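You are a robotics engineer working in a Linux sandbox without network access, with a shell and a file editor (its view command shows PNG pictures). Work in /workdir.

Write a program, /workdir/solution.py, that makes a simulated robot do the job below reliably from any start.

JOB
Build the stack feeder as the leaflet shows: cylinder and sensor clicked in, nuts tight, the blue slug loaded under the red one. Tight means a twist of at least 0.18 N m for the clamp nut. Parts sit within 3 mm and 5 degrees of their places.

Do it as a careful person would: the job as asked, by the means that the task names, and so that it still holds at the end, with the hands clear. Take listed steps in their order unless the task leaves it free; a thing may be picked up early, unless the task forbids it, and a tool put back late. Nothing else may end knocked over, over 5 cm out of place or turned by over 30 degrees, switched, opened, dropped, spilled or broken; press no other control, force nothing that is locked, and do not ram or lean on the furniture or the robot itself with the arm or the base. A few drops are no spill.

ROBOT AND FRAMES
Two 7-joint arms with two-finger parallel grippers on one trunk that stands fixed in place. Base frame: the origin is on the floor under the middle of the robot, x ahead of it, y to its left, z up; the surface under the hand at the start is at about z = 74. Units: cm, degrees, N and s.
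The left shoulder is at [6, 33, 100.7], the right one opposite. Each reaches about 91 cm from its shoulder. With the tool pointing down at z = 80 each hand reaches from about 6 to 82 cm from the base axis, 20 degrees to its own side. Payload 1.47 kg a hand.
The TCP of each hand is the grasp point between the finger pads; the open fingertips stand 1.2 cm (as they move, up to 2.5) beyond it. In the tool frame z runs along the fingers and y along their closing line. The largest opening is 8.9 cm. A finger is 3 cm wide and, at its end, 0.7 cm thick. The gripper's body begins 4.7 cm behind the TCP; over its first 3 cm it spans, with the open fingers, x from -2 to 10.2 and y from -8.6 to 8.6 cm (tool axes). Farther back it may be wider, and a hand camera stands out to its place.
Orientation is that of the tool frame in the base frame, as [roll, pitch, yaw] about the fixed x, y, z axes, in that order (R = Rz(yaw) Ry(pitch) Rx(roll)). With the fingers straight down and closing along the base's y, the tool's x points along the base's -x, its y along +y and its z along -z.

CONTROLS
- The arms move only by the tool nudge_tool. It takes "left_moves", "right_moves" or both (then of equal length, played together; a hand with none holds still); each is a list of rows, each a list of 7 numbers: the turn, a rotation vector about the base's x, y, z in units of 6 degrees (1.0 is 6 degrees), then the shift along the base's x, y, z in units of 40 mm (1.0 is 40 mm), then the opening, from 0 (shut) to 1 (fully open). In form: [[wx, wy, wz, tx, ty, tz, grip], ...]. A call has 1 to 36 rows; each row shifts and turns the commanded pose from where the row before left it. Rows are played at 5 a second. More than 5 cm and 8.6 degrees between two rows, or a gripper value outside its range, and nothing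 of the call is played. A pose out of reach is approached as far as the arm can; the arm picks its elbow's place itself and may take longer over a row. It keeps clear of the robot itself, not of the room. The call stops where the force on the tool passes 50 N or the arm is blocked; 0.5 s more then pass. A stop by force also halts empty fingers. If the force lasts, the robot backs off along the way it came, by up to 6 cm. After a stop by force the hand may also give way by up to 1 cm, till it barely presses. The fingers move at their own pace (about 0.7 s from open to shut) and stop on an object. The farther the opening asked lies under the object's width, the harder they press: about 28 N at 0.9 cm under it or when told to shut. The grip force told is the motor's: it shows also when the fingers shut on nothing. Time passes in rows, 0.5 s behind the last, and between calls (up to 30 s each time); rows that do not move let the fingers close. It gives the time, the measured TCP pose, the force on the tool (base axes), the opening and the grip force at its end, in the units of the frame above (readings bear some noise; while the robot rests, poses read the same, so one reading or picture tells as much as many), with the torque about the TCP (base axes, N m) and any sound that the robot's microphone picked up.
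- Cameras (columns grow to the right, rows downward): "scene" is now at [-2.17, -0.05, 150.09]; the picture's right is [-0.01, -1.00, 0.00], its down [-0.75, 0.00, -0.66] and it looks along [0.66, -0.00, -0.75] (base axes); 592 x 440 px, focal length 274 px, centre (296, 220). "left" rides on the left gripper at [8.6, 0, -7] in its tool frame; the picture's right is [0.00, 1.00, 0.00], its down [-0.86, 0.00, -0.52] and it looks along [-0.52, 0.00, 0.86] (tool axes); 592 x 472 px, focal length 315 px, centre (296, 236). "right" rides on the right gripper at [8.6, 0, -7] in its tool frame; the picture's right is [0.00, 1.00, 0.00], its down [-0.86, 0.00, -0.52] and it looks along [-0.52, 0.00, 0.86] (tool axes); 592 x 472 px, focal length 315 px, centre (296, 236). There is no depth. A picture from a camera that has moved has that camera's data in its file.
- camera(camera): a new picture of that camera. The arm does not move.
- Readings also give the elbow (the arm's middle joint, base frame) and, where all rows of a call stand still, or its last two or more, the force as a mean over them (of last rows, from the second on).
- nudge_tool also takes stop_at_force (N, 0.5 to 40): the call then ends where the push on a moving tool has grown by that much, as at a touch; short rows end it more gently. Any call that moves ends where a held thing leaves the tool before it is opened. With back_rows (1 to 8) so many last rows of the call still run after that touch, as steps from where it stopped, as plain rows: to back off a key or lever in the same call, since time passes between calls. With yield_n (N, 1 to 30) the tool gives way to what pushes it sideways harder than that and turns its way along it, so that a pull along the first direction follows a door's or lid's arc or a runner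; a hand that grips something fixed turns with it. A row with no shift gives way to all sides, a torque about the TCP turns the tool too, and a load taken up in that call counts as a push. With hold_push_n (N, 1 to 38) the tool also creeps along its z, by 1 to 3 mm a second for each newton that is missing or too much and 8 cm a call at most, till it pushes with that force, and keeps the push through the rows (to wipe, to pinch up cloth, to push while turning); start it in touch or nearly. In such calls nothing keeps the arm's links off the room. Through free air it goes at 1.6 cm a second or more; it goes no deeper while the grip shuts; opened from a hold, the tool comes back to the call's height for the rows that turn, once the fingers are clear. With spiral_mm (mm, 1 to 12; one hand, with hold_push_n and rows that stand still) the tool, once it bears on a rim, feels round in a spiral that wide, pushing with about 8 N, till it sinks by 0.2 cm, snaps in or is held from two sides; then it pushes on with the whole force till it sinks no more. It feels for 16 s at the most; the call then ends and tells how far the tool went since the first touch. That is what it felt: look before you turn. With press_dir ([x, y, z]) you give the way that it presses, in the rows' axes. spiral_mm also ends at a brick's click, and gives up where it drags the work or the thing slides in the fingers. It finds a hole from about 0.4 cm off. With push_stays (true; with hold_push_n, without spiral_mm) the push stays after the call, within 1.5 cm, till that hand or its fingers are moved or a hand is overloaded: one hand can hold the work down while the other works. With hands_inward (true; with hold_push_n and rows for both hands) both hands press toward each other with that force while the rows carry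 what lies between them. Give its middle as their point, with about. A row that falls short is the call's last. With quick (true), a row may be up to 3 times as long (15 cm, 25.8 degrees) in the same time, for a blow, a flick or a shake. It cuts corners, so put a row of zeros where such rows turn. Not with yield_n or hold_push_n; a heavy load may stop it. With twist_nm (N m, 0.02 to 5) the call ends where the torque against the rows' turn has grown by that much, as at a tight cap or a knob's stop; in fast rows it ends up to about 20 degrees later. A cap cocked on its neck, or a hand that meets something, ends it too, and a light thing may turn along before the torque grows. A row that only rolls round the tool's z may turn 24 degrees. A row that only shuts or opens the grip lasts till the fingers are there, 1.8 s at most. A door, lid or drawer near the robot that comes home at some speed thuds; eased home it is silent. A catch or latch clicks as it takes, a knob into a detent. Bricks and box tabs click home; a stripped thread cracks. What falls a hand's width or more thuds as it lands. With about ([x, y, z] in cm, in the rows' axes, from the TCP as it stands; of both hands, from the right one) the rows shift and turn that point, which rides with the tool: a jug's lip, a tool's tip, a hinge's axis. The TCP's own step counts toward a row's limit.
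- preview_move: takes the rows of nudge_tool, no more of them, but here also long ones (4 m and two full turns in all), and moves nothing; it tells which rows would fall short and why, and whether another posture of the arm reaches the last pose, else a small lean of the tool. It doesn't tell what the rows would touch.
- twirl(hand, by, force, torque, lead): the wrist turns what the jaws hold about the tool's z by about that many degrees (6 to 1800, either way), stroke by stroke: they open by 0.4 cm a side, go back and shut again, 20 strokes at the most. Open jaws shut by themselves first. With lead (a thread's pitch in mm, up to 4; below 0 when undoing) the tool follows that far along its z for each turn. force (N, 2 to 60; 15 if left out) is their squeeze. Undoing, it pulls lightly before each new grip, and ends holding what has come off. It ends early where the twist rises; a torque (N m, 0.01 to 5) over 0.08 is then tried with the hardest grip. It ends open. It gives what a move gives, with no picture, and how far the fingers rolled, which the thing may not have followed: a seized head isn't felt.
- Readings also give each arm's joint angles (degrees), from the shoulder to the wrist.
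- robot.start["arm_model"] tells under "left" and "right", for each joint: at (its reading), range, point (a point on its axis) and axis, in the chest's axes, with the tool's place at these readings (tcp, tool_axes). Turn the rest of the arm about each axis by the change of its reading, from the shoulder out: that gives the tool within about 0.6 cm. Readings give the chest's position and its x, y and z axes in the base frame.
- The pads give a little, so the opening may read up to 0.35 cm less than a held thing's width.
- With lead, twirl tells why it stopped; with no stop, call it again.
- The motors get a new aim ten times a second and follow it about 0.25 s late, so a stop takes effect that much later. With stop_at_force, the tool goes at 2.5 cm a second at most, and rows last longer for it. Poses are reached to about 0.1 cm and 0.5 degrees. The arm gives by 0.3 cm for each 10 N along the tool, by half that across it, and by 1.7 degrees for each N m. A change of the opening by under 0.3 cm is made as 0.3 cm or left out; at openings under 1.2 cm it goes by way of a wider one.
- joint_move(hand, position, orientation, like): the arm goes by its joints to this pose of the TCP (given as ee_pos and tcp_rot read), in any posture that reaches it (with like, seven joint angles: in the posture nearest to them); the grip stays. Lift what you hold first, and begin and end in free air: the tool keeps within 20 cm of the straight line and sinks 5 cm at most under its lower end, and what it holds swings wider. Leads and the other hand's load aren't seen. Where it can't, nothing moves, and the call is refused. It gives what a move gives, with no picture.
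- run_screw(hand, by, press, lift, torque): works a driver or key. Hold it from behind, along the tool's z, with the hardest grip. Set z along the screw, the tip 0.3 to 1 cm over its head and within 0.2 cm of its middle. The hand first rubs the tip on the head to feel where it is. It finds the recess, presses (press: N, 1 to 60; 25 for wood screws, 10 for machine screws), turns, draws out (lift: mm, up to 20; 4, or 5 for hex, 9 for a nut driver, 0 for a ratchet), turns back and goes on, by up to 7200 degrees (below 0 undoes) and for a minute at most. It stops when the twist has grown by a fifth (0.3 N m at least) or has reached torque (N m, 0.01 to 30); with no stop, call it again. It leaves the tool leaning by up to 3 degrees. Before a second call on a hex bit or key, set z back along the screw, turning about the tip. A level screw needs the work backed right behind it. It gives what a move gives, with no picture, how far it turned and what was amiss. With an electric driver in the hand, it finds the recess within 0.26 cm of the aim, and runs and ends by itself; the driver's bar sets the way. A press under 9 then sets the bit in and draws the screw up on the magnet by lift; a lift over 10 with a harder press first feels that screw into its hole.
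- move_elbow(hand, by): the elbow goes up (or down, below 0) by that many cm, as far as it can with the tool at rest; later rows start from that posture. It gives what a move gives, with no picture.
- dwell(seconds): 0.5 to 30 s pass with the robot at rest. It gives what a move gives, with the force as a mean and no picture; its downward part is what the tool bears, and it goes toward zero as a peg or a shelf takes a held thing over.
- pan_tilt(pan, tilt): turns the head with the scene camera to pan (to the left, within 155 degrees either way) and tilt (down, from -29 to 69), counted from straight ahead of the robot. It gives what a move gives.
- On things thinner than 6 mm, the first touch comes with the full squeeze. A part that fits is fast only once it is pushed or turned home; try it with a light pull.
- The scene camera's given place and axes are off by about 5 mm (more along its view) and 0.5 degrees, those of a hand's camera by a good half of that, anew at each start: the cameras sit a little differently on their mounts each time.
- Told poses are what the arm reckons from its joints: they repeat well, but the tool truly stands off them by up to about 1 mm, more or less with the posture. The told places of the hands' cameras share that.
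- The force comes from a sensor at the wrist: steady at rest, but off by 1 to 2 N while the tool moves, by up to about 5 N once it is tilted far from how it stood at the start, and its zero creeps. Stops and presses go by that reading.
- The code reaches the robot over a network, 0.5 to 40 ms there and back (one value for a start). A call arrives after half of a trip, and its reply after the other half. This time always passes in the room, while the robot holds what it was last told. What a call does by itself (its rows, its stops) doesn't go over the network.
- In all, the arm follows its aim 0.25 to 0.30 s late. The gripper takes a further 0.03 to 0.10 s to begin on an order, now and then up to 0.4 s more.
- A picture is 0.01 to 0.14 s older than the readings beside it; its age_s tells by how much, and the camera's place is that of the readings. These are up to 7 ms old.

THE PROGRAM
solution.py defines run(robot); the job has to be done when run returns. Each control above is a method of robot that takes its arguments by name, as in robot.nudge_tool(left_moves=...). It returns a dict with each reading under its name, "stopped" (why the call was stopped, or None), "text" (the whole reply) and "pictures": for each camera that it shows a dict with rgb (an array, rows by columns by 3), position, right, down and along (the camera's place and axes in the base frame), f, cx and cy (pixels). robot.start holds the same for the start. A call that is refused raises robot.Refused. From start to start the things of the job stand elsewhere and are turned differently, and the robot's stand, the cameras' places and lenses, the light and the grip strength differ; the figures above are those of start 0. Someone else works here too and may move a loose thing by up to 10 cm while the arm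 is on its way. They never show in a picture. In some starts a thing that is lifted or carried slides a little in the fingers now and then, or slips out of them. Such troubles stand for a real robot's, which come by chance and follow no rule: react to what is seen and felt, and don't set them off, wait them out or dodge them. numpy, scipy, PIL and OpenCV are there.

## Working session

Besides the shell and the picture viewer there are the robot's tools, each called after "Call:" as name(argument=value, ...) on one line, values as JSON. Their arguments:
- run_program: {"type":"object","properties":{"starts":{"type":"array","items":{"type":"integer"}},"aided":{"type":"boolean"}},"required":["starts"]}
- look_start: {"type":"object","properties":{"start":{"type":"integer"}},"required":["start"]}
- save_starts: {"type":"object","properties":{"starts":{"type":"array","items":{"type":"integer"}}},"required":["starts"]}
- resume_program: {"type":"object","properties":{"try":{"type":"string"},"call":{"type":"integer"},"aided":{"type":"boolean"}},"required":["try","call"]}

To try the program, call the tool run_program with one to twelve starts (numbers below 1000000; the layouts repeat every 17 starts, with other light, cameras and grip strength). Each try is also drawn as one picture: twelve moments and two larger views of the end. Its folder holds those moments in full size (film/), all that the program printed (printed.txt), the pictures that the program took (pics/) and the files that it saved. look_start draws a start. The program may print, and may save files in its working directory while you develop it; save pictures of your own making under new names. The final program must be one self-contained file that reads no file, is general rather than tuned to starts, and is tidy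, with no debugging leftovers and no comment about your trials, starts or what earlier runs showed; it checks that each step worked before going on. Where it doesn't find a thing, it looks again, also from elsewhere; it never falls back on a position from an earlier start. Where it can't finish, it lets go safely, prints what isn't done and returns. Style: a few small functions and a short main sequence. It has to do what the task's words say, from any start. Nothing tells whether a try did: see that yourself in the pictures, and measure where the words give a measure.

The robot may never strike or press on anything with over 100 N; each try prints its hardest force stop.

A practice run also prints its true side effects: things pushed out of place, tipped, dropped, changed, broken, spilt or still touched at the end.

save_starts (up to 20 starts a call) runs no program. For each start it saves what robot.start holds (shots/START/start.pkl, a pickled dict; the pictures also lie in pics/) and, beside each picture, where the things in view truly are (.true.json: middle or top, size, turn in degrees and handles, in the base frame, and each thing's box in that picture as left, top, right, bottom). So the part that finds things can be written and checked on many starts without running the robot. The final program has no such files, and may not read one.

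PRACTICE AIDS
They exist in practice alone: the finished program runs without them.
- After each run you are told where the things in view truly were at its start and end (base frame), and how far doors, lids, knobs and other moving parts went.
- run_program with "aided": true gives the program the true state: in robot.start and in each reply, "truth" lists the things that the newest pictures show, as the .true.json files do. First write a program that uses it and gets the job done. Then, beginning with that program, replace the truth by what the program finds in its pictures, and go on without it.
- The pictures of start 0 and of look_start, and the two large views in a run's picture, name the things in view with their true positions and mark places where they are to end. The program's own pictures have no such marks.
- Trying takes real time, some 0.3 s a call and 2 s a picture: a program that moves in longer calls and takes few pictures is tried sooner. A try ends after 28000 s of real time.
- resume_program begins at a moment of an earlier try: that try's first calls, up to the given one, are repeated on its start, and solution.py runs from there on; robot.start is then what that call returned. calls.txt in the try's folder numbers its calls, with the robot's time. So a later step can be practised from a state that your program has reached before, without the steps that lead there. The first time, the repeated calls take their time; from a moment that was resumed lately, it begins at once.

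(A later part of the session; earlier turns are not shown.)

View /workdir/v/a.png

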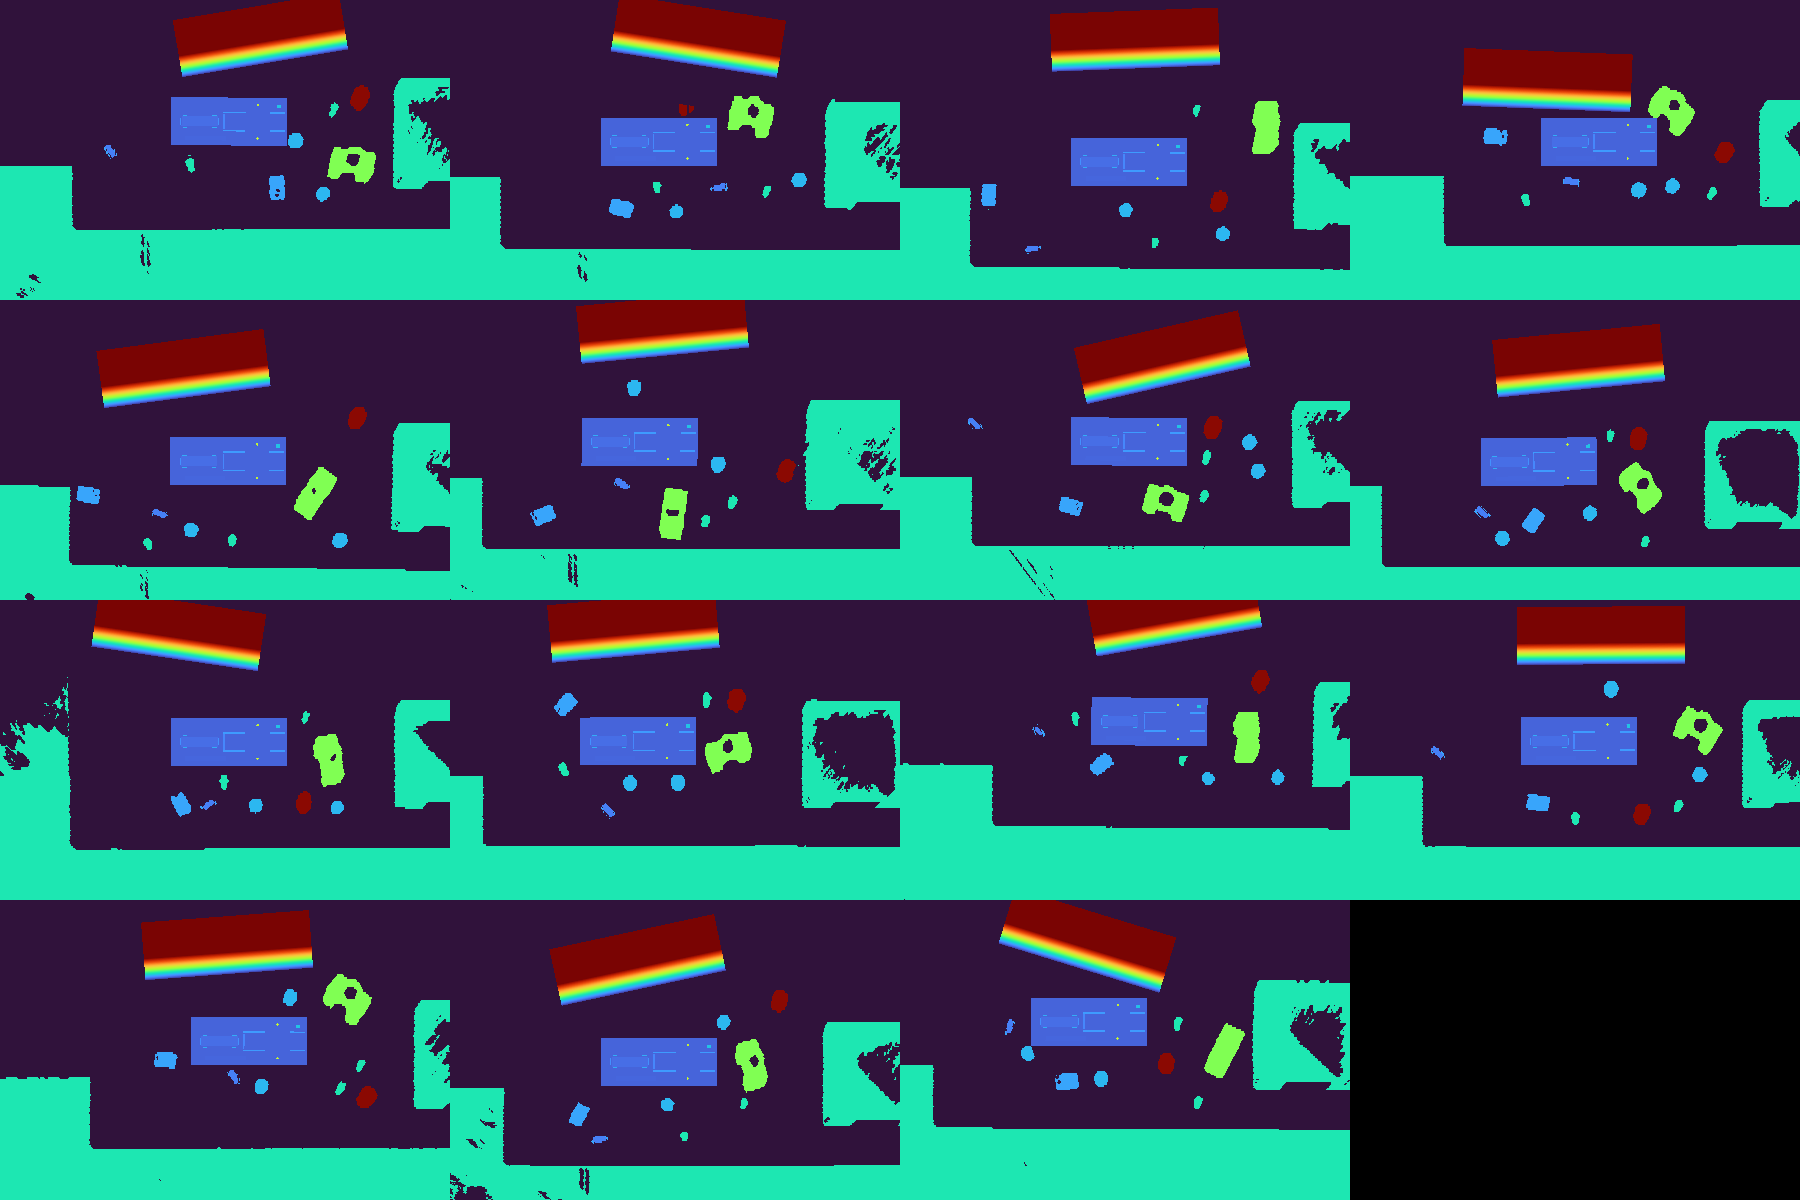

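```bash
cd /workdir && ls && wc -l src/*.py && cat src/a_head.py src/b_shapes.py
```

```text
cal.pkl
cam0.json
crop.py
dev.py
geo.py
lib0.py
m_fing.py
m_parts.py
m_plate.py
measure.py
pics
plate.json
rect.py
runs
shots
solution.py
src
start0
t_cal.py
t_col.py
t_leaf.py
t_rec.py
t_scene.py
up.py
v
x_collect.py
x_t.py
   48 src/a_head.py
  206 src/b_shapes.py
  175 src/c_vision.py
  110 src/d_arm.py
  125 src/e_plan.py
  664 total
"""Builds the stack feeder of the leaflet.

Each part is found in the pictures, measured by fitting its edge model, regrasped on the table
if it lies the wrong way or out of reach, lined up over its place by the hand camera and put in
by feel. Lengths are in cm, angles in degrees, poses are 4 x 4 matrices in the base frame.
"""
from collections import namedtuple
from dataclasses import dataclass
from functools import cache, cached_property
from itertools import product

import cv2
import numpy as np
from numpy.linalg import inv, norm
from scipy.spatial.transform import Rotation


class Trouble(Exception):
    """A step did not work out and has to be tried afresh."""


# ---------------------------------------------------------------- poses

def pose(shift=(0, 0, 0), turn=(0, 0, 0)):
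    T = np.eye(4)
    T[:3, :3] = cv2.Rodrigues(np.radians(np.array(turn, float)))[0]
    T[:3, 3] = shift
    return T


def spin(angle):
    return pose(turn=(0, 0, angle))


def raised(T, height):
    return pose((0, 0, height)) @ T


def apply(T, points):
    return np.asarray(points) @ T[:3, :3].T + T[:3, 3]


def turn_between(A, B):
    return Rotation.from_matrix(B[:3, :3] @ A[:3, :3].T).as_rotvec(degrees=True)


DOWN = pose(turn=(0, 180, 0))
TABLE = 74


# ---------------------------------------------------------------- shapes

def prism(outline, low, high, axis=2):
    """A convex solid: its face planes, and samples of its edges with direction and both face normals."""
    count, up = len(outline), np.eye(3)[axis]
    foot, head = (np.roll(np.c_[outline, np.full(count, z)], axis + 1, 1) for z in (low, high))
    sides = np.cross(np.roll(foot, -1, 0) - foot, up)
    sides /= norm(sides, axis=1, keepdims=True)
    samples = []
    for i in range(count):
        edges = [(head[i - 1], head[i], sides[i - 1], up, False)]
        if high - low > 0.03:
            edges += [(foot[i - 1], foot[i], sides[i - 1], -up, False),
                      (foot[i], head[i], sides[i - 1], sides[i], count > 4)]
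        for a, b, face, other_face, smooth in edges:
            pieces = int(norm(b - a) / 0.273) + 1
            samples += [[*(a + (k + 0.5) / pieces * (b - a)), *((b - a) / pieces), *face, *other_face, smooth]
                        for k in range(pieces)]
    planes = np.vstack([np.c_[sides, (sides * foot).sum(1)], [*up, high], [*-up, -low]])
    return planes, np.array(samples)


def box(x, y, z):
    """Each extent is a pair of limits or a half width."""
    (x0, x1), (y0, y1), (z0, z1) = (sorted(v) if np.ndim(v) else (-v, v) for v in (x, y, z))
    return prism(np.array([(x0, y0), (x1, y0), (x1, y1), (x0, y1)]), z0, z1)


def rod(radius, span, at=(0, 0), axis=2):
    angles = np.linspace(0, 2 * np.pi, 32 if radius > 0.8 else 16, endpoint=False)
    radius *= 1 + angles[1] ** 2 / 12
    return prism(radius * np.c_[np.cos(angles), np.sin(angles)] + at, *span, axis)


def both(solid):
    """The solid for the side -1 and for the side +1."""
    return solid(-1), solid(1)


class Shape:
    def __init__(self, *solids):
        self.solids = solids
        samples = np.vstack([samples for _, samples in solids])
        self.points = samples[:, :3]
        touching = sum((self.points @ planes[:, :3].T - planes[:, 3]).max(1) < 0.004 for planes, _ in solids)
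        self.edges = samples[touching == 1]

    def moved(self, T):
        """The solids of the shape at the pose T."""
        turn = T[:3, :3].T
        return [(np.c_[planes[:, :3] @ turn, planes[:, 3] + planes[:, :3] @ turn @ T[:3, 3]],
                 np.c_[(apply(T, samples[:, :3]), *(samples[:, k:k + 3] @ turn for k in (3, 6, 9)), samples[:, 12])])
                for planes, samples in self.solids]

    def middle(self, T=np.eye(4)):
        points = apply(T, self.points)
        return (points.min(0) + points.max(0)) / 2

    def entry(self, eye, points):
        """At which share of the way from the eye to each point the shape is met; inf where it is not."""
        first = np.full(len(points), np.inf)
        for planes, _ in self.solids:
            start = (planes[:, :3] @ eye - planes[:, 3] + 0.004)[:, None]
            slope = planes[:, :3] @ (points - eye).T + 1e-12
            share = -start / slope
            enters, leaves = np.where(slope < 0, share, 0).max(0), np.where(slope > 0, share, np.inf).min(0)
            first = np.where((enters > 0) & (enters < leaves), np.minimum(first, enters), first)
        return first

    def seen_from(self, eye):
        sight = eye - self.edges[:, :3]
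        one, other = ((self.edges[:, k:k + 3] * sight).sum(1) > 0 for k in (6, 9))
        edges = self.edges[np.where(self.edges[:, 12] > 0, one ^ other, one | other)]
        return edges[self.entry(eye, edges[:, :3]) >= 1]


def finger_length(opening):
    """How far the fingertips stand beyond the TCP."""
    return np.sqrt(5.3 ** 2 - (opening / 2 - 1) ** 2) - 2.81


def hand_boxes(opening):
    tip, pad = finger_length(opening), opening / 2
    links = [(0, 0.72, 0, 3.75), (0.7, 1.2, 1.55, 3.75), (0.3, 2, 3.7, 5.7), (1, 3.6, 5.2, 7), (2, 4.9, 6.6, 8.6)]
    fingers = [((-1.55, 1.55), (side * (pad + inner), side * (pad + outer)), (tip - near, tip - far))
               for side in (-1, 1) for inner, outer, near, far in links]
    return fingers + [((-2, 2), (-5, 5), (-4.7, -8)), ((-5.8, 3.8), (-5, 5), (-8, -15)),
                      ((3.8, 11), (-1.5, 1.5), (-6.6, -10)), ((-5, 5), (-5, 5), (-15, -28))]


@cache
def hand_shape(opening):
    return Shape(*(box(*extents) for extents in hand_boxes(opening)))


@cache
def hand_points(opening):
    return np.array([(x, y, z) for xs, ys, zs in hand_boxes(opening)
                     for x in np.linspace(*xs, 4) for y in np.linspace(*ys, 4) for z in zs])


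PLATE = Shape(
    box(14.5, 6, (-1.2, 0)), box((-10.82, -0.77), (-4.77, -3.61), (0, 0.02)),
    box((-11.84, -2.76), 1.25, (0, 0.15)), box((-1.4, -1.05), 1.9, (0, 0.55)),
    box((11.91, 12.91), (3.4, 4.2), (0, 1.5)),
    *both(lambda s: rod(0.3, (0, 4.4), (7.2, 4.2 * s))),
    *both(lambda s: box((-7.3 + 4.61 * s, -7.3 + 4.82 * s), 0.88, (0, 0.72))),
    *(box(x, (2.07 * s, 2.49 * s), (0, 0.85)) for x in ((-1.39, 4.15), (10.23, 13.98)) for s in (-1, 1)),
    *(box(x, (1.37 * s, 1.62 * s), (0, 1.14)) for x in ((-11.55, -10.44), (-4.16, -3.05)) for s in (-1, 1)))
PUSHER = Shape(
    box((-1.5, 3), 2, (0, 2.2)), box((-3, -1.5), 2, (0, 0.65)),
    *both(lambda s: box((-3, -2.1), (0.4 * s, 2 * s), (0.65, 2.2))),
    *both(lambda s: box((-2.1, -1.5), (0.8 * s, 2 * s), (0.65, 2.2))))
CYLINDER = Shape(
    rod(1.1, (-2.9, 2.9), axis=0), rod(0.25, (4.5, 7.4), axis=0), rod(0.68, (7.4, 7.7), axis=0),
    *both(lambda s: box((2.9 * s, 4.5 * s), 1.3, 1.3)), *both(lambda s: rod(0.43, (1.3, 2.25), (3.7 * s, 0))))
SENSOR = Shape(box(1, 0.8, (0, 4)), box(0.53, 0.42, (-0.04, 0)), box(1.01, 0.81, (1.38, 1.42)),
               box(0.6, (-0.84, -0.8), (1.8, 3.5)))
BRIDGE = Shape(
    box(2.8, 5.4, (2.7, 3.5)), rod(2.8, (3.5, 4.7)), rod(2.45, (4.7, 4.72)),
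    *both(lambda s: box(2.8, (2.1 * s, 5.4 * s), (0, 2.7))), *both(lambda s: rod(0.34, (3.5, 3.52), (0, 4.2 * s))))
NUT = Shape(rod(1.3, (1.8, 3)), rod(0.72, (0.25, 1.8)), rod(0.95, (0, 0.25)), rod(0.32, (3, 3.02)))
TUBE = Shape(rod(2.4, (0, 10)))
SLUG = Shape(rod(2, (0, 2.5)))
LEAFLET = Shape(*Shape(box(21, (0, 29.7), (-0.02, 0))).moved(pose((0, 0, 0.55), (61, 0, 0))))


# ---------------------------------------------------------------- parts

X, Y, Z = np.eye(3)
Handle = namedtuple("Handle", "middle across width depth round_about", defaults=[None])
Grasp = namedtuple("Grasp", "tool middle width cost")
UPRIGHT, SIDES, ENDS, OVER = [(0, 0, 0)], [(90, 0, 0), (-90, 0, 0)], [(0, 90, 0), (0, -90, 0)], [(180, 0, 0)]
GAP = 1.2  # by so much the fingers open wider than a part


@dataclass
class Part:
    name: str
    shape: Shape
    colour: str
    place: tuple       # on the plate
    entry: float       # so far above its place it first meets the assembly
    lies: list         # the turns in which it can lie, the right one first
    handles: list      # where it can be held, the best one first
    symmetry: int = 1  # it fits in so many turns about the vertical
    tips_from: tuple = ()  # turns from which it falls into the right one

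    def resting(self, turn):
        """The pose in which the part lies on the origin."""
        T = pose(turn=turn)
        return pose((*-self.shape.middle(T)[:2], -apply(T, self.shape.points)[:, 2].min())) @ T

    @cached_property
    def grasps(self):
        grasps = []
        pitches = np.add.outer((0, 90, 180, 270), (-30, -15, -7, 0, 7, 15, 30, 45)).ravel()
        for rank, handle in enumerate(self.handles):
            axis, step = (Z, 180) if handle.round_about is None else (handle.round_about, 18)
            side = np.roll(handle.across, 1)
            start = pose(handle.middle)
            start[:3, :3] = np.c_[np.cross(handle.across, side), handle.across, side]
            for angle, pitch in product(range(0, 180, step), pitches):
                for flip in (0, 180):
                    T = pose(handle.middle, axis * angle) @ pose(-np.array(handle.middle)) @ start
                    T = T @ pose(turn=Y * pitch) @ spin(flip)
                    depth = min(handle.depth, self.room_for_fingers(T, handle.width))
                    if depth > -0.35:
                        tool = T @ pose(Z * (depth - finger_length(handle.width)))
                        grasps.append(Grasp(tool, handle.middle, handle.width, rank + 2 * (handle.depth - depth)))
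        return grasps

    def room_for_fingers(self, T, width):
        """How far fingertips can go along T before they near a face on which the part may lie."""
        tips = apply(T, list(product((-1.55, 1.55), np.array((-1, 1)) * ((width + GAP) / 2 + 0.72), (0,))))
        low, high, way = self.shape.points.min(0), self.shape.points.max(0), T[:3, 2]
        room = np.where(way > 0, high - tips.max(0), tips.min(0) - low) - 0.2
        facing = np.abs(way) > 0.45
        return (room[facing] / np.abs(way[facing])).min()


def nut(name, y):
    return Part(name, NUT, "black", (7.2, y, 3.5), 1, UPRIGHT + ENDS[:1] + OVER + [(0, 79, 0)],
                [Handle((0, 0, 2.4), X, 2.6, 0.55, Z)], symmetry=20)


def slug(colour):
    return Part(colour + " slug", SLUG, colour, (7.2, 0, 12.7), 0.8, UPRIGHT + ENDS[:1],
                [Handle((0, 0, 1.25), X, 4, 0, Z)], symmetry=20)


PARTS = [
    Part("pusher", PUSHER, "tan", (2.05, 0, 0), 0.85, UPRIGHT + SIDES + ENDS + OVER,
         [Handle((0, 0, 1.1), Y, 4, 0), Handle((0, 0, 1.1), X, 6, 0.2), Handle((0.5, 0, 1.1), Z, 2.2, 0.5)]),
    Part("cylinder", CYLINDER, "silver", (-7.3, 0, 1.45), 1.45, UPRIGHT + SIDES,
         [Handle((0, 0, 0), Y, 2.2, 0.7, X)], tips_from=((27, 0, 0), (-27, 0, 0))),
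    Part("sensor", SENSOR, "yellow", (12.41, 3.8, 0), 1.5, UPRIGHT + SIDES + ENDS + OVER,
         [Handle((0, 0, 2.2), X, 2, 0.6), Handle((0, 0, 2.2), Y, 1.6, 0.4)]),
    Part("bridge", BRIDGE, "orange", (7.2, 0, 0), 4.4, UPRIGHT + SIDES[:1] + ENDS[:1] + OVER,
         [Handle((0, 0, 3.1), X, 5.6, 0.55), Handle((0, 3.8, 1.9), X, 5.6, 0.5), Handle((0, 4.4, 1.75), Z, 3.5, 0.5)],
         symmetry=2),
    nut("near nut", -4.2), nut("far nut", 4.2),
    Part("tube", TUBE, "green", (7.2, 0, 3.5), 1.2, UPRIGHT + ENDS[:1], [Handle((0, 0, 7.5), X, 4.8, 0.5, Z)], symmetry=20),
    slug("blue"), slug("red")]
```

```bash
cd /workdir && cat src/c_vision.py
```

```text
# ---------------------------------------------------------------- pictures

COLOURS = {  # hue, saturation and brightness, with the table as white
    "tan": ((26, 52), (0.25, 0.54), (0.3, 2)), "yellow": ((28, 60), (0.54, 1), (0.3, 2)),
    "orange": ((-2, 22), (0.35, 1), (0.3, 2)), "red": ((-25, -2), (0.35, 1), (0.3, 2)),
    "green": ((90, 165), (0.2, 1), (0.15, 2)), "blue": ((200, 235), (0.4, 1), (0.35, 2)),
    "black": ((-60, 300), (0, 0.4), (0, 0.46)), "silver": ((-60, 300), (0, 0.25), (0.4, 0.8))}


def grid(x, y, step, z):
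    rows, columns = np.meshgrid(np.arange(x[0], x[1] + 1e-6, step), np.arange(y[0], y[1] + 1e-6, step), indexing="ij")
    return np.stack([rows, columns, np.full_like(rows, z)], -1)


def sample(image, pixels):
    return cv2.remap(image, pixels.astype("f4"), None, cv2.INTER_LINEAR, borderMode=cv2.BORDER_REPLICATE)


class Picture:
    def __init__(self, shot, correction=np.eye(4)):
        self.told = pose(shot["position"])
        self.told[:3, :3] = Rotation.from_matrix(np.c_[shot["right"], shot["down"], shot["along"]]).as_matrix()
        self.pose = self.told @ correction
        self.focal, self.centre = shot["f"], np.array([shot["cx"], shot["cy"]]) - 0.5
        self.screens = []  # shapes, with their poses, that hide what is behind them
        self.image = cv2.GaussianBlur(shot["rgb"].astype("f4"), (0, 0), 0.7)
        pixels = self.project(grid((30, 95), (-50, 50), 1, TABLE))
        table = sample(self.image, pixels)[self.inside(pixels)]
        self.image /= np.median(table[table.min(1) >= np.percentile(table.min(1), 65)], 0)

    def project(self, points):
        local = apply(inv(self.pose), points)
        return local[..., :2] * (self.focal / np.maximum(local[..., 2:], 1e-3)) + self.centre

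    def inside(self, pixels):
        return ((pixels > 3) & (pixels < np.array(self.image.shape[1::-1]) - 4)).all(-1)

    def hidden(self, points, screens=None, beyond=1):
        """Which points lie behind a screen, or with a large `beyond`, on any line of sight to one."""
        hidden = np.zeros(len(points), bool)
        for shape, T in self.screens if screens is None else screens:
            hidden |= shape.entry(apply(inv(T), self.pose[:3, 3]), apply(inv(T), points)) < beyond
        return hidden

    @cached_property
    def masks(self):
        hsv = cv2.cvtColor(self.image, cv2.COLOR_RGB2HSV)
        hsv[..., 0] = (hsv[..., 0] + 60) % 360 - 60
        return {name: (cv2.inRange(hsv, *zip(*np.array(limits, float))) / 255).astype("f4")
                for name, limits in COLOURS.items()}

    def share(self, colour, points):
        """The share of the points in view that show the colour."""
        pixels = self.project(points[~self.hidden(points)])
        pixels = pixels[self.inside(pixels)]
        return sample(self.masks[colour], pixels[None]).mean() if len(pixels) else 0

    @cached_property
    def edge_maps(self):
        """For eight directions, how clear an edge of that direction lies near each pixel."""
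        dx, dy = (cv2.Sobel(self.image, -1, *order, scale=1 / 8) for order in ((1, 0), (0, 1)))
        maps = []
        for angle in np.arange(8) * np.pi / 8:
            across = norm(dx * np.cos(angle) + dy * np.sin(angle), axis=2)
            along = norm(dy * np.cos(angle) - dx * np.sin(angle), axis=2)
            clear = np.clip((across - 1.5 * along - 0.01) / 0.04, 0, 1).astype("f4")
            maps.append(cv2.GaussianBlur(cv2.dilate(clear, np.ones((3, 3))), (0, 0), 1.2))
        return np.array(maps)

    def outline(self, shape, T):
        """The shape's edge samples in view: their points, pixels, normals in the picture and weights."""
        edges = shape.seen_from(apply(inv(T), self.pose[:3, 3]))
        points = apply(T, edges[:, :3])
        pixels = self.project(points)
        tangents = self.project(apply(T, edges[:, :3] + edges[:, 3:6])) - pixels
        lengths = norm(tangents, axis=1) + 1e-9
        keep = self.inside(pixels) & ~self.hidden(points)
        normals = tangents[:, ::-1] * (-1, 1) / lengths[:, None]
        return edges[keep, :3], pixels[keep], normals[keep], np.minimum(lengths[keep] / 4, 1)

    def nearest_edges(self, pixels, normals, reach):
        """How far along each normal the nearest edge lies, and how clear it is."""
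        steps = np.arange(-reach - 1, reach + 1.01, 0.5)
        lines = pixels[:, None] + normals[:, None] * steps[:, None]
        aside = normals[:, None, ::-1] * (-1, 1)
        profiles = sum(sample(self.image, lines + k * aside) for k in (-1, 0, 1)) / 3
        slopes = norm(profiles[:, 2:] - profiles[:, :-2], axis=2)
        before, here, after, steps = slopes[:, :-2], slopes[:, 1:-1], slopes[:, 2:], steps[2:-2]
        peaks = (here >= before) & (here > after)
        best = np.arange(len(pixels)), (np.sqrt(here) * peaks * np.exp(-(steps / reach) ** 2 / 2)).argmax(1)
        bend = np.minimum(before - 2 * here + after, -1e-6)
        offsets = steps + np.clip((before - after) / bend, -1, 1) / 4
        return offsets[best], np.clip((here[best] - 0.012) / 0.04, 0, 1) * peaks[best]


def adjust(sights, spread, reaches):
    """Finds the unknowns that lay the shapes' edges onto those in the pictures.

    A sight is a picture, a shape and a function from the unknowns to the shape's pose. Also returns
    how much edge was found where it should be, and how much was looked for.
    """
    x, prior = np.zeros(len(spread)), np.diag(1 / np.square(spread))
    for reach in reaches:
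        rows = []
        for picture, shape, place in sights:
            points, pixels, normals, weights = picture.outline(shape, place(x))
            if len(points):
                slopes = [((picture.project(apply(place(x + dx), points)) - pixels) * normals).sum(1) * 1e3
                          for dx in np.eye(len(x)) / 1e3]
                rows.append(np.c_[(*picture.nearest_edges(pixels, normals, reach), weights, *slopes)])
        if not rows:
            return x, 0, 1
        rows = np.vstack(rows)
        (offsets, clear, weights), slopes, step = rows[:, :3].T, rows[:, 3:], np.zeros(len(x))
        for _ in range(6):
            trust = weights * clear / (1 + ((offsets - slopes @ step) / (0.3 * reach)) ** 2)
            step = np.linalg.solve((slopes.T * trust) @ slopes + prior, (slopes.T * trust) @ offsets - prior @ x)
        x = x + step
    return x, (weights * np.sqrt(clear) * np.exp(-((offsets - slopes @ step) / 1.3) ** 2)).sum(), weights.sum()


LEVEL = (2, 2, 0.001, 0.01, 0.01, 10)  # how unsure the pose of a thing on the table is
Fit = namedtuple("Fit", "pose support score")


def fit(shape, T, pictures, spread=LEVEL, reaches=(6, 4, 2.5, 2), pivot=None):
    pivot = pose(T[:3, 3]) if pivot is None else pivot
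    arm = inv(pivot) @ T

    def place(x):
        return pivot @ pose(x[:3], x[3:]) @ arm

    x, found, sought = adjust([(picture, shape, place) for picture in pictures], spread, reaches)
    return Fit(place(x), found / sought, found - 0.45 * sought)


def search(shape, poses, pictures, radius, step):
    """Slides the shape level from each of the poses; returns the best place for each, and its score."""
    shifts = grid((-radius, radius), (-radius, radius), step, 0).reshape(-1, 3)
    found = []
    for T in poses:
        scores = np.zeros(len(shifts))
        for picture in pictures:
            points, _, normals, weights = picture.outline(shape, T)
            stride = len(points) // 70 + 1
            pixels = picture.project(apply(T, points[::stride]) + shifts[:, None]).round().astype(int)
            columns, rows = np.moveaxis(np.clip(pixels, 0, np.array(picture.image.shape[1::-1]) - 1), 2, 0)
            ways = np.round(np.arctan2(*normals[::stride].T[::-1]) * 8 / np.pi).astype(int) % 8
            scores += (picture.edge_maps[ways, rows, columns] - 0.3) @ weights[::stride] * stride
        found.append((scores.max(), pose(shifts[scores.argmax()]) @ T))
    return sorted(found, key=lambda item: -item[0])


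def best_fit(shape, poses, pictures, radius, step, count, spread=LEVEL):
    """Fits the most promising of the poses that differ from each other, and returns the best fit."""
    starts = []
    for _, T in search(shape, poses, pictures, radius, step):
        if len(starts) < count and all(norm(turn_between(T, other)) > 25 for other in starts):
            starts.append(T)
    return max((fit(shape, T, pictures, spread) for T in starts), key=lambda found: found.score)


def calibrate(pictures, plate):
    """From views of the plate all round: how the camera sits on its mount, and the plate's pose."""
    def moved(x):
        return pose(plate[:3, 3]) @ pose(x[6:9], x[9:]) @ pose(-plate[:3, 3]) @ plate

    def seen_by(picture):
        return lambda x: picture.pose @ inv(picture.pose @ pose(x[:3], x[3:6])) @ moved(x)

    x, found, sought = adjust([(picture, PLATE, seen_by(picture)) for picture in pictures],
                              (0.5,) * 6 + LEVEL, (10, 7, 4, 3, 2, 2))
    return pose(x[:3], x[3:6]), Fit(moved(x), found / sought, found - 0.45 * sought)
```

```bash
cd /workdir && cat src/d_arm.py src/e_plan.py; cat dev.py; cat x_t.py
```

```text
# ---------------------------------------------------------------- arms

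OPEN = 8.9
REACH = 64.7        # greatest distance from the shoulder to the wrist
WRIST = 24.7, 7.6   # the wrist lies so far behind the TCP and so far beside the tool's axis


def lean_of(T):
    """The rotation vector that tips a hand that points down into the direction of T."""
    axis = np.cross((0, 0, -1), T[:3, 2])
    return axis / max(norm(axis), 1e-9) * np.degrees(np.arccos(np.clip(-T[2, 2], -1, 1)))


class Arm:
    def __init__(self, robot, side):
        self.robot, self.side = robot, side
        self.sign = 1 if side == "left" else -1
        self.shoulder = np.add(robot.start["arm_model"][side]["point"][0], robot.start["chest position"])
        self.camera_fix = np.eye(4)
        self.opening = OPEN
        self.read(robot.start)
        self.aim = self.tool

    def read(self, reply):
        self.tool = pose(reply[self.side + "_ee_pos"])
        self.tool[:3, :3] = Rotation.from_euler("xyz", reply[self.side + "_tcp_rot"], degrees=True).as_matrix()
        self.width = reply[self.side + "_gripper_width"]
        self.joints = reply[self.side + "_joint angles"]
        return reply

    def stretch(self, T):
        """The distance from shoulder to wrist that tool poses need."""
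        z = T[..., :3, 2]
        v = T[..., :3, 3] - WRIST[0] * z - self.shoulder
        along = (v * z).sum(-1)
        return np.hypot(along, norm(np.cross(v, z), axis=-1) - WRIST[1])

    def bearing(self, point):
        return np.degrees(np.arctan2(point[..., 1] - self.shoulder[1], point[..., 0] - self.shoulder[0]))

    def winding(self, T):
        """How far the wrist is wound up, 0 to 360; at both ends the camera is on the shoulder's side."""
        x, z = T[..., :3, 0], T[..., :3, 2]
        level = x[..., :2] + z[..., :2] * (x[..., 2] / (1 - z[..., 2] + 1e-9))[..., None]
        yaw = np.degrees(np.arctan2(-level[..., 1], -level[..., 0]))
        return self.sign * (yaw - self.bearing(T[..., :3, 3])) % 360

    def strain(self, T, lean):
        """The cost of tool poses that lean by so much; inf where the arm cannot take them."""
        stretch, wound = self.stretch(T), np.abs(self.winding(T) - 180)
        bearing = np.radians(self.bearing(T[..., :3, 3]))
        outward = T[..., 0, 2] * np.cos(bearing) + T[..., 1, 2] * np.sin(bearing)
        able = (stretch <= REACH) & (wound < 165 - 0.7 * lean) & (outward < 0.55)
        return np.where(able, lean / 25 + (wound / 165) ** 8 + (stretch / REACH) ** 8 / 2, np.inf)

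    def posed(self, point, winding, lean=(0, 0, 0)):
        point = np.array(point, float)
        return pose(point, lean) @ spin(self.bearing(point) + self.sign * winding) @ DOWN

    def within_reach(self, T):
        """T, leaning outward about the TCP as little as the arm's length allows."""
        bearing = np.radians(self.bearing(T[:3, 3]))
        step = pose(turn=(0.25 * np.sin(bearing), -0.25 * np.cos(bearing), 0))[:3, :3]
        T = T.copy()
        for _ in range(160):
            if self.stretch(T) <= REACH:
                break
            T[:3, :3] = step @ T[:3, :3]
        return T

    def path(self, A, B, step=3.5):
        """Poses along the straight line from A to B that do not wind the wrist past its ends."""
        ends = np.array([[*T[:3, 3], self.winding(T), *lean_of(T)] for T in (A, B)])
        count = int(norm(B[:3, 3] - A[:3, 3]) / step) + 1
        while True:
            between = np.linspace(*ends, count + 1)[1:]
            poses = [self.within_reach(self.posed(v[:3], v[3], v[4:])) for v in between]
            widest = max(norm(turn_between(*pair)) for pair in zip([A] + poses, poses))
            if widest < 8 or count > 200:
                return poses
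            count = int(count * widest / 7.5) + 1

    def route(self, targets, step=3.5, start=None):
        poses = [self.aim if start is None else start]
        for T in targets:
            poses += self.path(poses[-1], T, step)
        return poses

    def rows(self, poses):
        grip = float(np.clip(self.opening / OPEN, 0, 1))
        return [[*(turn_between(A, B) / 6).tolist(), *((B[:3, 3] - A[:3, 3]) / 4).tolist(), grip]
                for A, B in zip(poses, poses[1:])]

    def follow(self, poses, **options):
        """Plays the poses in as few calls as possible and returns the last reply."""
        for first in range(0, len(poses) - 1, 36):
            piece = poses[first:first + 37]
            reply = self.read(self.robot.nudge_tool(**{self.side + "_moves": self.rows(piece)}, **options))
            self.aim = piece[-1]
            if reply["stopped"] or "out of reach" in reply["text"]:
                self.aim = self.tool
                break
        return reply

    def go(self, *targets):
        reply = self.follow(self.route(targets))
        if reply["stopped"] or norm(self.tool[:3, 3] - targets[-1][:3, 3]) > 0.6:
            raise Trouble(f"the {self.side} hand did not get to its aim: {reply['stopped']}")


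# ---------------------------------------------------------------- the table top

CELL = 0.25
GROUND = grid((25, 110), (-65, 65), CELL, TABLE)
BODIES = {"tan": (0.3, 1.9, 2.2), "yellow": (0.3, 1.3, 1.6), "orange": (2.8, 3.4, 4.7), "green": (1, 9.5, 10),
          "red": (0.3, 2.2, 2.5), "blue": (0.3, 2.2, 2.5), "black": (1.9, 2.9, 3.5)}  # two heights in it, and its top


def widened(heights, margin):
    size = 2 * round(margin / CELL) + 1
    return cv2.dilate(heights, cv2.getStructuringElement(cv2.MORPH_ELLIPSE, (size, size)))


def cells_of(points):
    cells = np.clip((points[..., :2] - GROUND[0, 0, :2]) / CELL + 0.5, 0, np.array(GROUND.shape[:2]) - 1).astype(int)
    return cells[..., 0], cells[..., 1]


def heights_of(things):
    heights = np.zeros(GROUND.shape[:2], "f4")
    for shape, T in things:
        area = tuple(slice(cells.min(), cells.max() + 1) for cells in cells_of(apply(T, shape.points)))
        share = shape.entry(apply(inv(T), T[:3, 3] + 1e4 * Z), apply(inv(T), GROUND[area].reshape(-1, 3)))
        heights[area] = np.maximum(heights[area], ((1 - share) * (T[2, 3] + 1e4 - TABLE)).reshape(heights[area].shape))
    return heights


def footprints(picture, colour, levels, known):
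    """The cells above which the picture shows the colour at all these heights, apart from known things."""
    hit = np.ones(GROUND.shape[:2], bool)
    for level in levels:
        pixels = picture.project(GROUND + level * Z)
        hit &= (sample(picture.masks[colour], pixels) > 0.5) & picture.inside(pixels)
    for level in levels:
        hit[hit] = ~picture.hidden(GROUND[hit] + level * Z, picture.screens + known, beyond=np.inf)
    return hit.astype("f4")


def sightings(part, picture, known):
    """Places where the picture shows a patch of the part's colour and size, the likeliest first."""
    sizes = np.ptp(part.shape.points, axis=0)
    patch = footprints(picture, part.colour, [part.shape.middle(part.resting(part.lies[0]))[2] * 0.8], known)
    if part.colour in ("black", "silver"):
        patch = cv2.morphologyEx(patch, cv2.MORPH_OPEN, np.ones((5, 5)))
    inner, outer = (cv2.GaussianBlur(patch, (0, 0), k * np.prod(sizes) ** (1 / 3) / CELL) for k in (0.4, 1))
    score = inner - 1.6 * outer
    peaks = (score == widened(score, 5)) & (score > 0.04)
    return GROUND[peaks][np.argsort(-score[peaks])]


class Surroundings:
    """How high things stand on the table: those known by shape, and those that show in the pictures."""

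    def __init__(self, known, pictures, without=()):
        self.known = widened(heights_of(known), 0.25)
        seen = np.max([footprints(picture, colour, levels, known) * top
                       for picture in pictures for colour, (*levels, top) in BODIES.items()], 0)
        self.heights = np.maximum(seen * (widened(heights_of(without), 1) == 0), heights_of(known))
        self.layers = np.dstack([self.known] + [widened(self.heights, margin) for margin in (0.25, 0.75, 1.75)])

    def crowding(self, points):
        """The cost of each set of points standing where it does, by how near it comes to things."""
        inside = (self.layers[cells_of(points)] + TABLE + 0.1 > points[..., 2:]).any(-2)
        return inside @ (1e4, 20, 3, 0.7)

    def shortfall(self, points):
        """How much higher the points have to be to pass over everything."""
        return (self.layers[..., -1][cells_of(points)] + TABLE + 1.5 - points[..., 2]).max()

    def free_spots(self, radius):
        free = cv2.distanceTransform((self.heights == 0).astype("u1"), cv2.DIST_L2, 5) * CELL
        free[(np.abs(GROUND[..., 0] - 52) > 14) | (np.abs(GROUND[..., 1]) > 30)] = 0
        spots = []
        while free.max() > radius and len(spots) < 8:
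            spots.append(GROUND.reshape(-1, 3)[free.argmax()])
            free[norm(GROUND - spots[-1], axis=2) < 7] = 0
        return spots


# ---------------------------------------------------------------- planning

Move = namedtuple("Move", "arm grasp target final")


def effort(arms, part, places, around, lean_limit=62, lift=2):
    """The cost of holding the part at each of the places, by each arm with each grasp."""
    tools = np.array(places)[:, None] @ np.array([grasp.tool for grasp in part.grasps])
    hands = np.array([hand_points(grasp.width + GAP) for grasp in part.grasps], "f4")
    lean = np.degrees(np.arccos(np.clip(-tools[..., 2, 2], -1, 1)))
    costs = np.array([arm.strain(raised(tools, lift), lean) for arm in arms]) + np.where(lean > lean_limit, np.inf, 0)
    for place, usable in enumerate(np.isfinite(costs).any(0)):
        T = tools[place, usable].astype("f4")
        costs[:, place, usable] += around.crowding(hands[usable] @ T[:, :3, :3].transpose(0, 2, 1) + T[:, None, :3, 3])
    return np.hstack(costs + np.array([grasp.cost for grasp in part.grasps]) / 2)


def plan(arms, part, start, goal, around, whim):
    """The next move on the cheapest way to the goal, which may lead by way of free spots on the table."""
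    def noisy(costs):
        return costs + whim * np.random.default_rng(round(100 * whim)).random(costs.shape)

    targets = [goal @ spin(360 * k / part.symmetry) for k in range(part.symmetry)]
    picking = noisy(effort(arms, part, [start], around)[0])
    placing = noisy(effort(arms, part, targets, around, 20, part.entry + 1))
    if (picking + placing).min() > 4:
        lies = [part.resting(turn) for turn in (*part.lies, *part.tips_from)]
        spots = [pose(spot) @ spin(yaw) for spot in around.free_spots(np.ptp(part.shape.points, axis=0).max() / 2 + 1)
                 for yaw in range(0, 360, 30)]
        stops = [spot @ lie for spot in spots for lie in lies]
        if stops:
            holding = noisy(effort(arms, part, stops, around))
            onward = np.full(holding.shape, np.inf)
            for _ in range(4):
                remaining = (holding + np.minimum(placing.min(0), onward.min(0))).min(1).reshape(len(spots), -1)
                remaining[:, len(part.lies):] = remaining[:, :1]
                onward = holding + 4 + remaining.reshape(-1, 1)
            placing, targets = np.vstack([placing, onward]), targets + stops
    total = picking + placing
    if total.min() > 1e3:
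        raise Trouble("no hand can get at it")
    target, choice = np.unravel_index(total.argmin(), total.shape)
    arm, grasp = divmod(choice, len(part.grasps))
    return Move(arms[arm], part.grasps[grasp], targets[target], target < part.symmetry)
import glob, pickle, time, json, sys
import numpy as np
np.set_printoptions(precision=2, suppress=True, linewidth=200)
for _f in sorted(glob.glob('/workdir/src/*.py')): exec(compile(open(_f).read(), _f, 'exec'))
def sets():
    for f in sorted(glob.glob('/workdir/runs/00[567]_*/data.pkl')):
        d, th, c = pickle.load(open(f, 'rb')); yield f.split('/')[-2], d, th, c
def sheet(ims, out, W=1800):
    rows = []; row = []
    for im in ims:
        if sum(i.shape[1] for i in row) + im.shape[1] > W and row: rows.append(row); row = []
        row.append(im)
    rows.append(row); S = np.zeros((sum(max(i.shape[0] for i in r) for r in rows), W, 3), 'u1'); y = 0
    for r in rows:
        x = 0
        for i in r: S[y:y + i.shape[0], x:x + i.shape[1]] = i[:, :W - x]; x += i.shape[1]
        y += max(i.shape[0] for i in r)
    cv2.imwrite(out, S[..., ::-1])

def run(robot):
    arms = [Arm(robot, 'left'), Arm(robot, 'right')]
    things = {}
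    def note(r):
        for t in r.get('truth') or []: things[t['name'], round(t['centre'][0]), round(t['centre'][1])] = t
    note(robot.start)
    def park(a):
        T = a.posed((33, 48 * a.sign, 103), 90)
        r = a.read(robot.joint_move(hand=a.side, position=T[:3, 3].tolist(), orientation=Rotation.from_matrix(T[:3, :3]).as_euler('xyz', degrees=True).tolist(), like=[-29, -25, 0, 135, 0, 70, -90]))
        print('park', a.side, r['t'], a.joints, r[a.side + '_elbow'], (a.tool[:3, 3] - T[:3, 3]).round(2), turn_between(T, a.tool).round(2)); a.aim = T
    def go(a, T):
        ps = a.route([T]); r = a.follow(ps)
        print(a.side, T[:3, 3].round(0), round(a.winding(T)), lean_of(T).round(0), len(ps), r['t'], a.joints, (a.tool[:3, 3] - T[:3, 3]).round(2), turn_between(T, a.tool).round(1), [l for l in r['text'].split('\n') if 'reach' in l])
    for a in arms: park(a)
    robot.pan_tilt(pan=0, tilt=50); note(robot.camera(camera='scene'))
    for a in arms:
        for u in (20, 120, 220, 320): go(a, a.posed((58, 5 * a.sign, 93), u))
        for k, t in enumerate(list(things.values())):
            q = np.array(t['centre'])
            if t['name'] in ('leaflet', 'camera tray') or (q[1] > 0) != (a.sign > 0) or abs(q[1]) > 48: continue
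            for u in (45, 315) if k % 2 else (315, 45):
                T = a.posed((*q[:2], 89 if t['name'] != 'stack tube' else 93), u); T[:3, 3] += 3 * T[:3, 0]
                go(a, a.within_reach(T))
        park(a)
```

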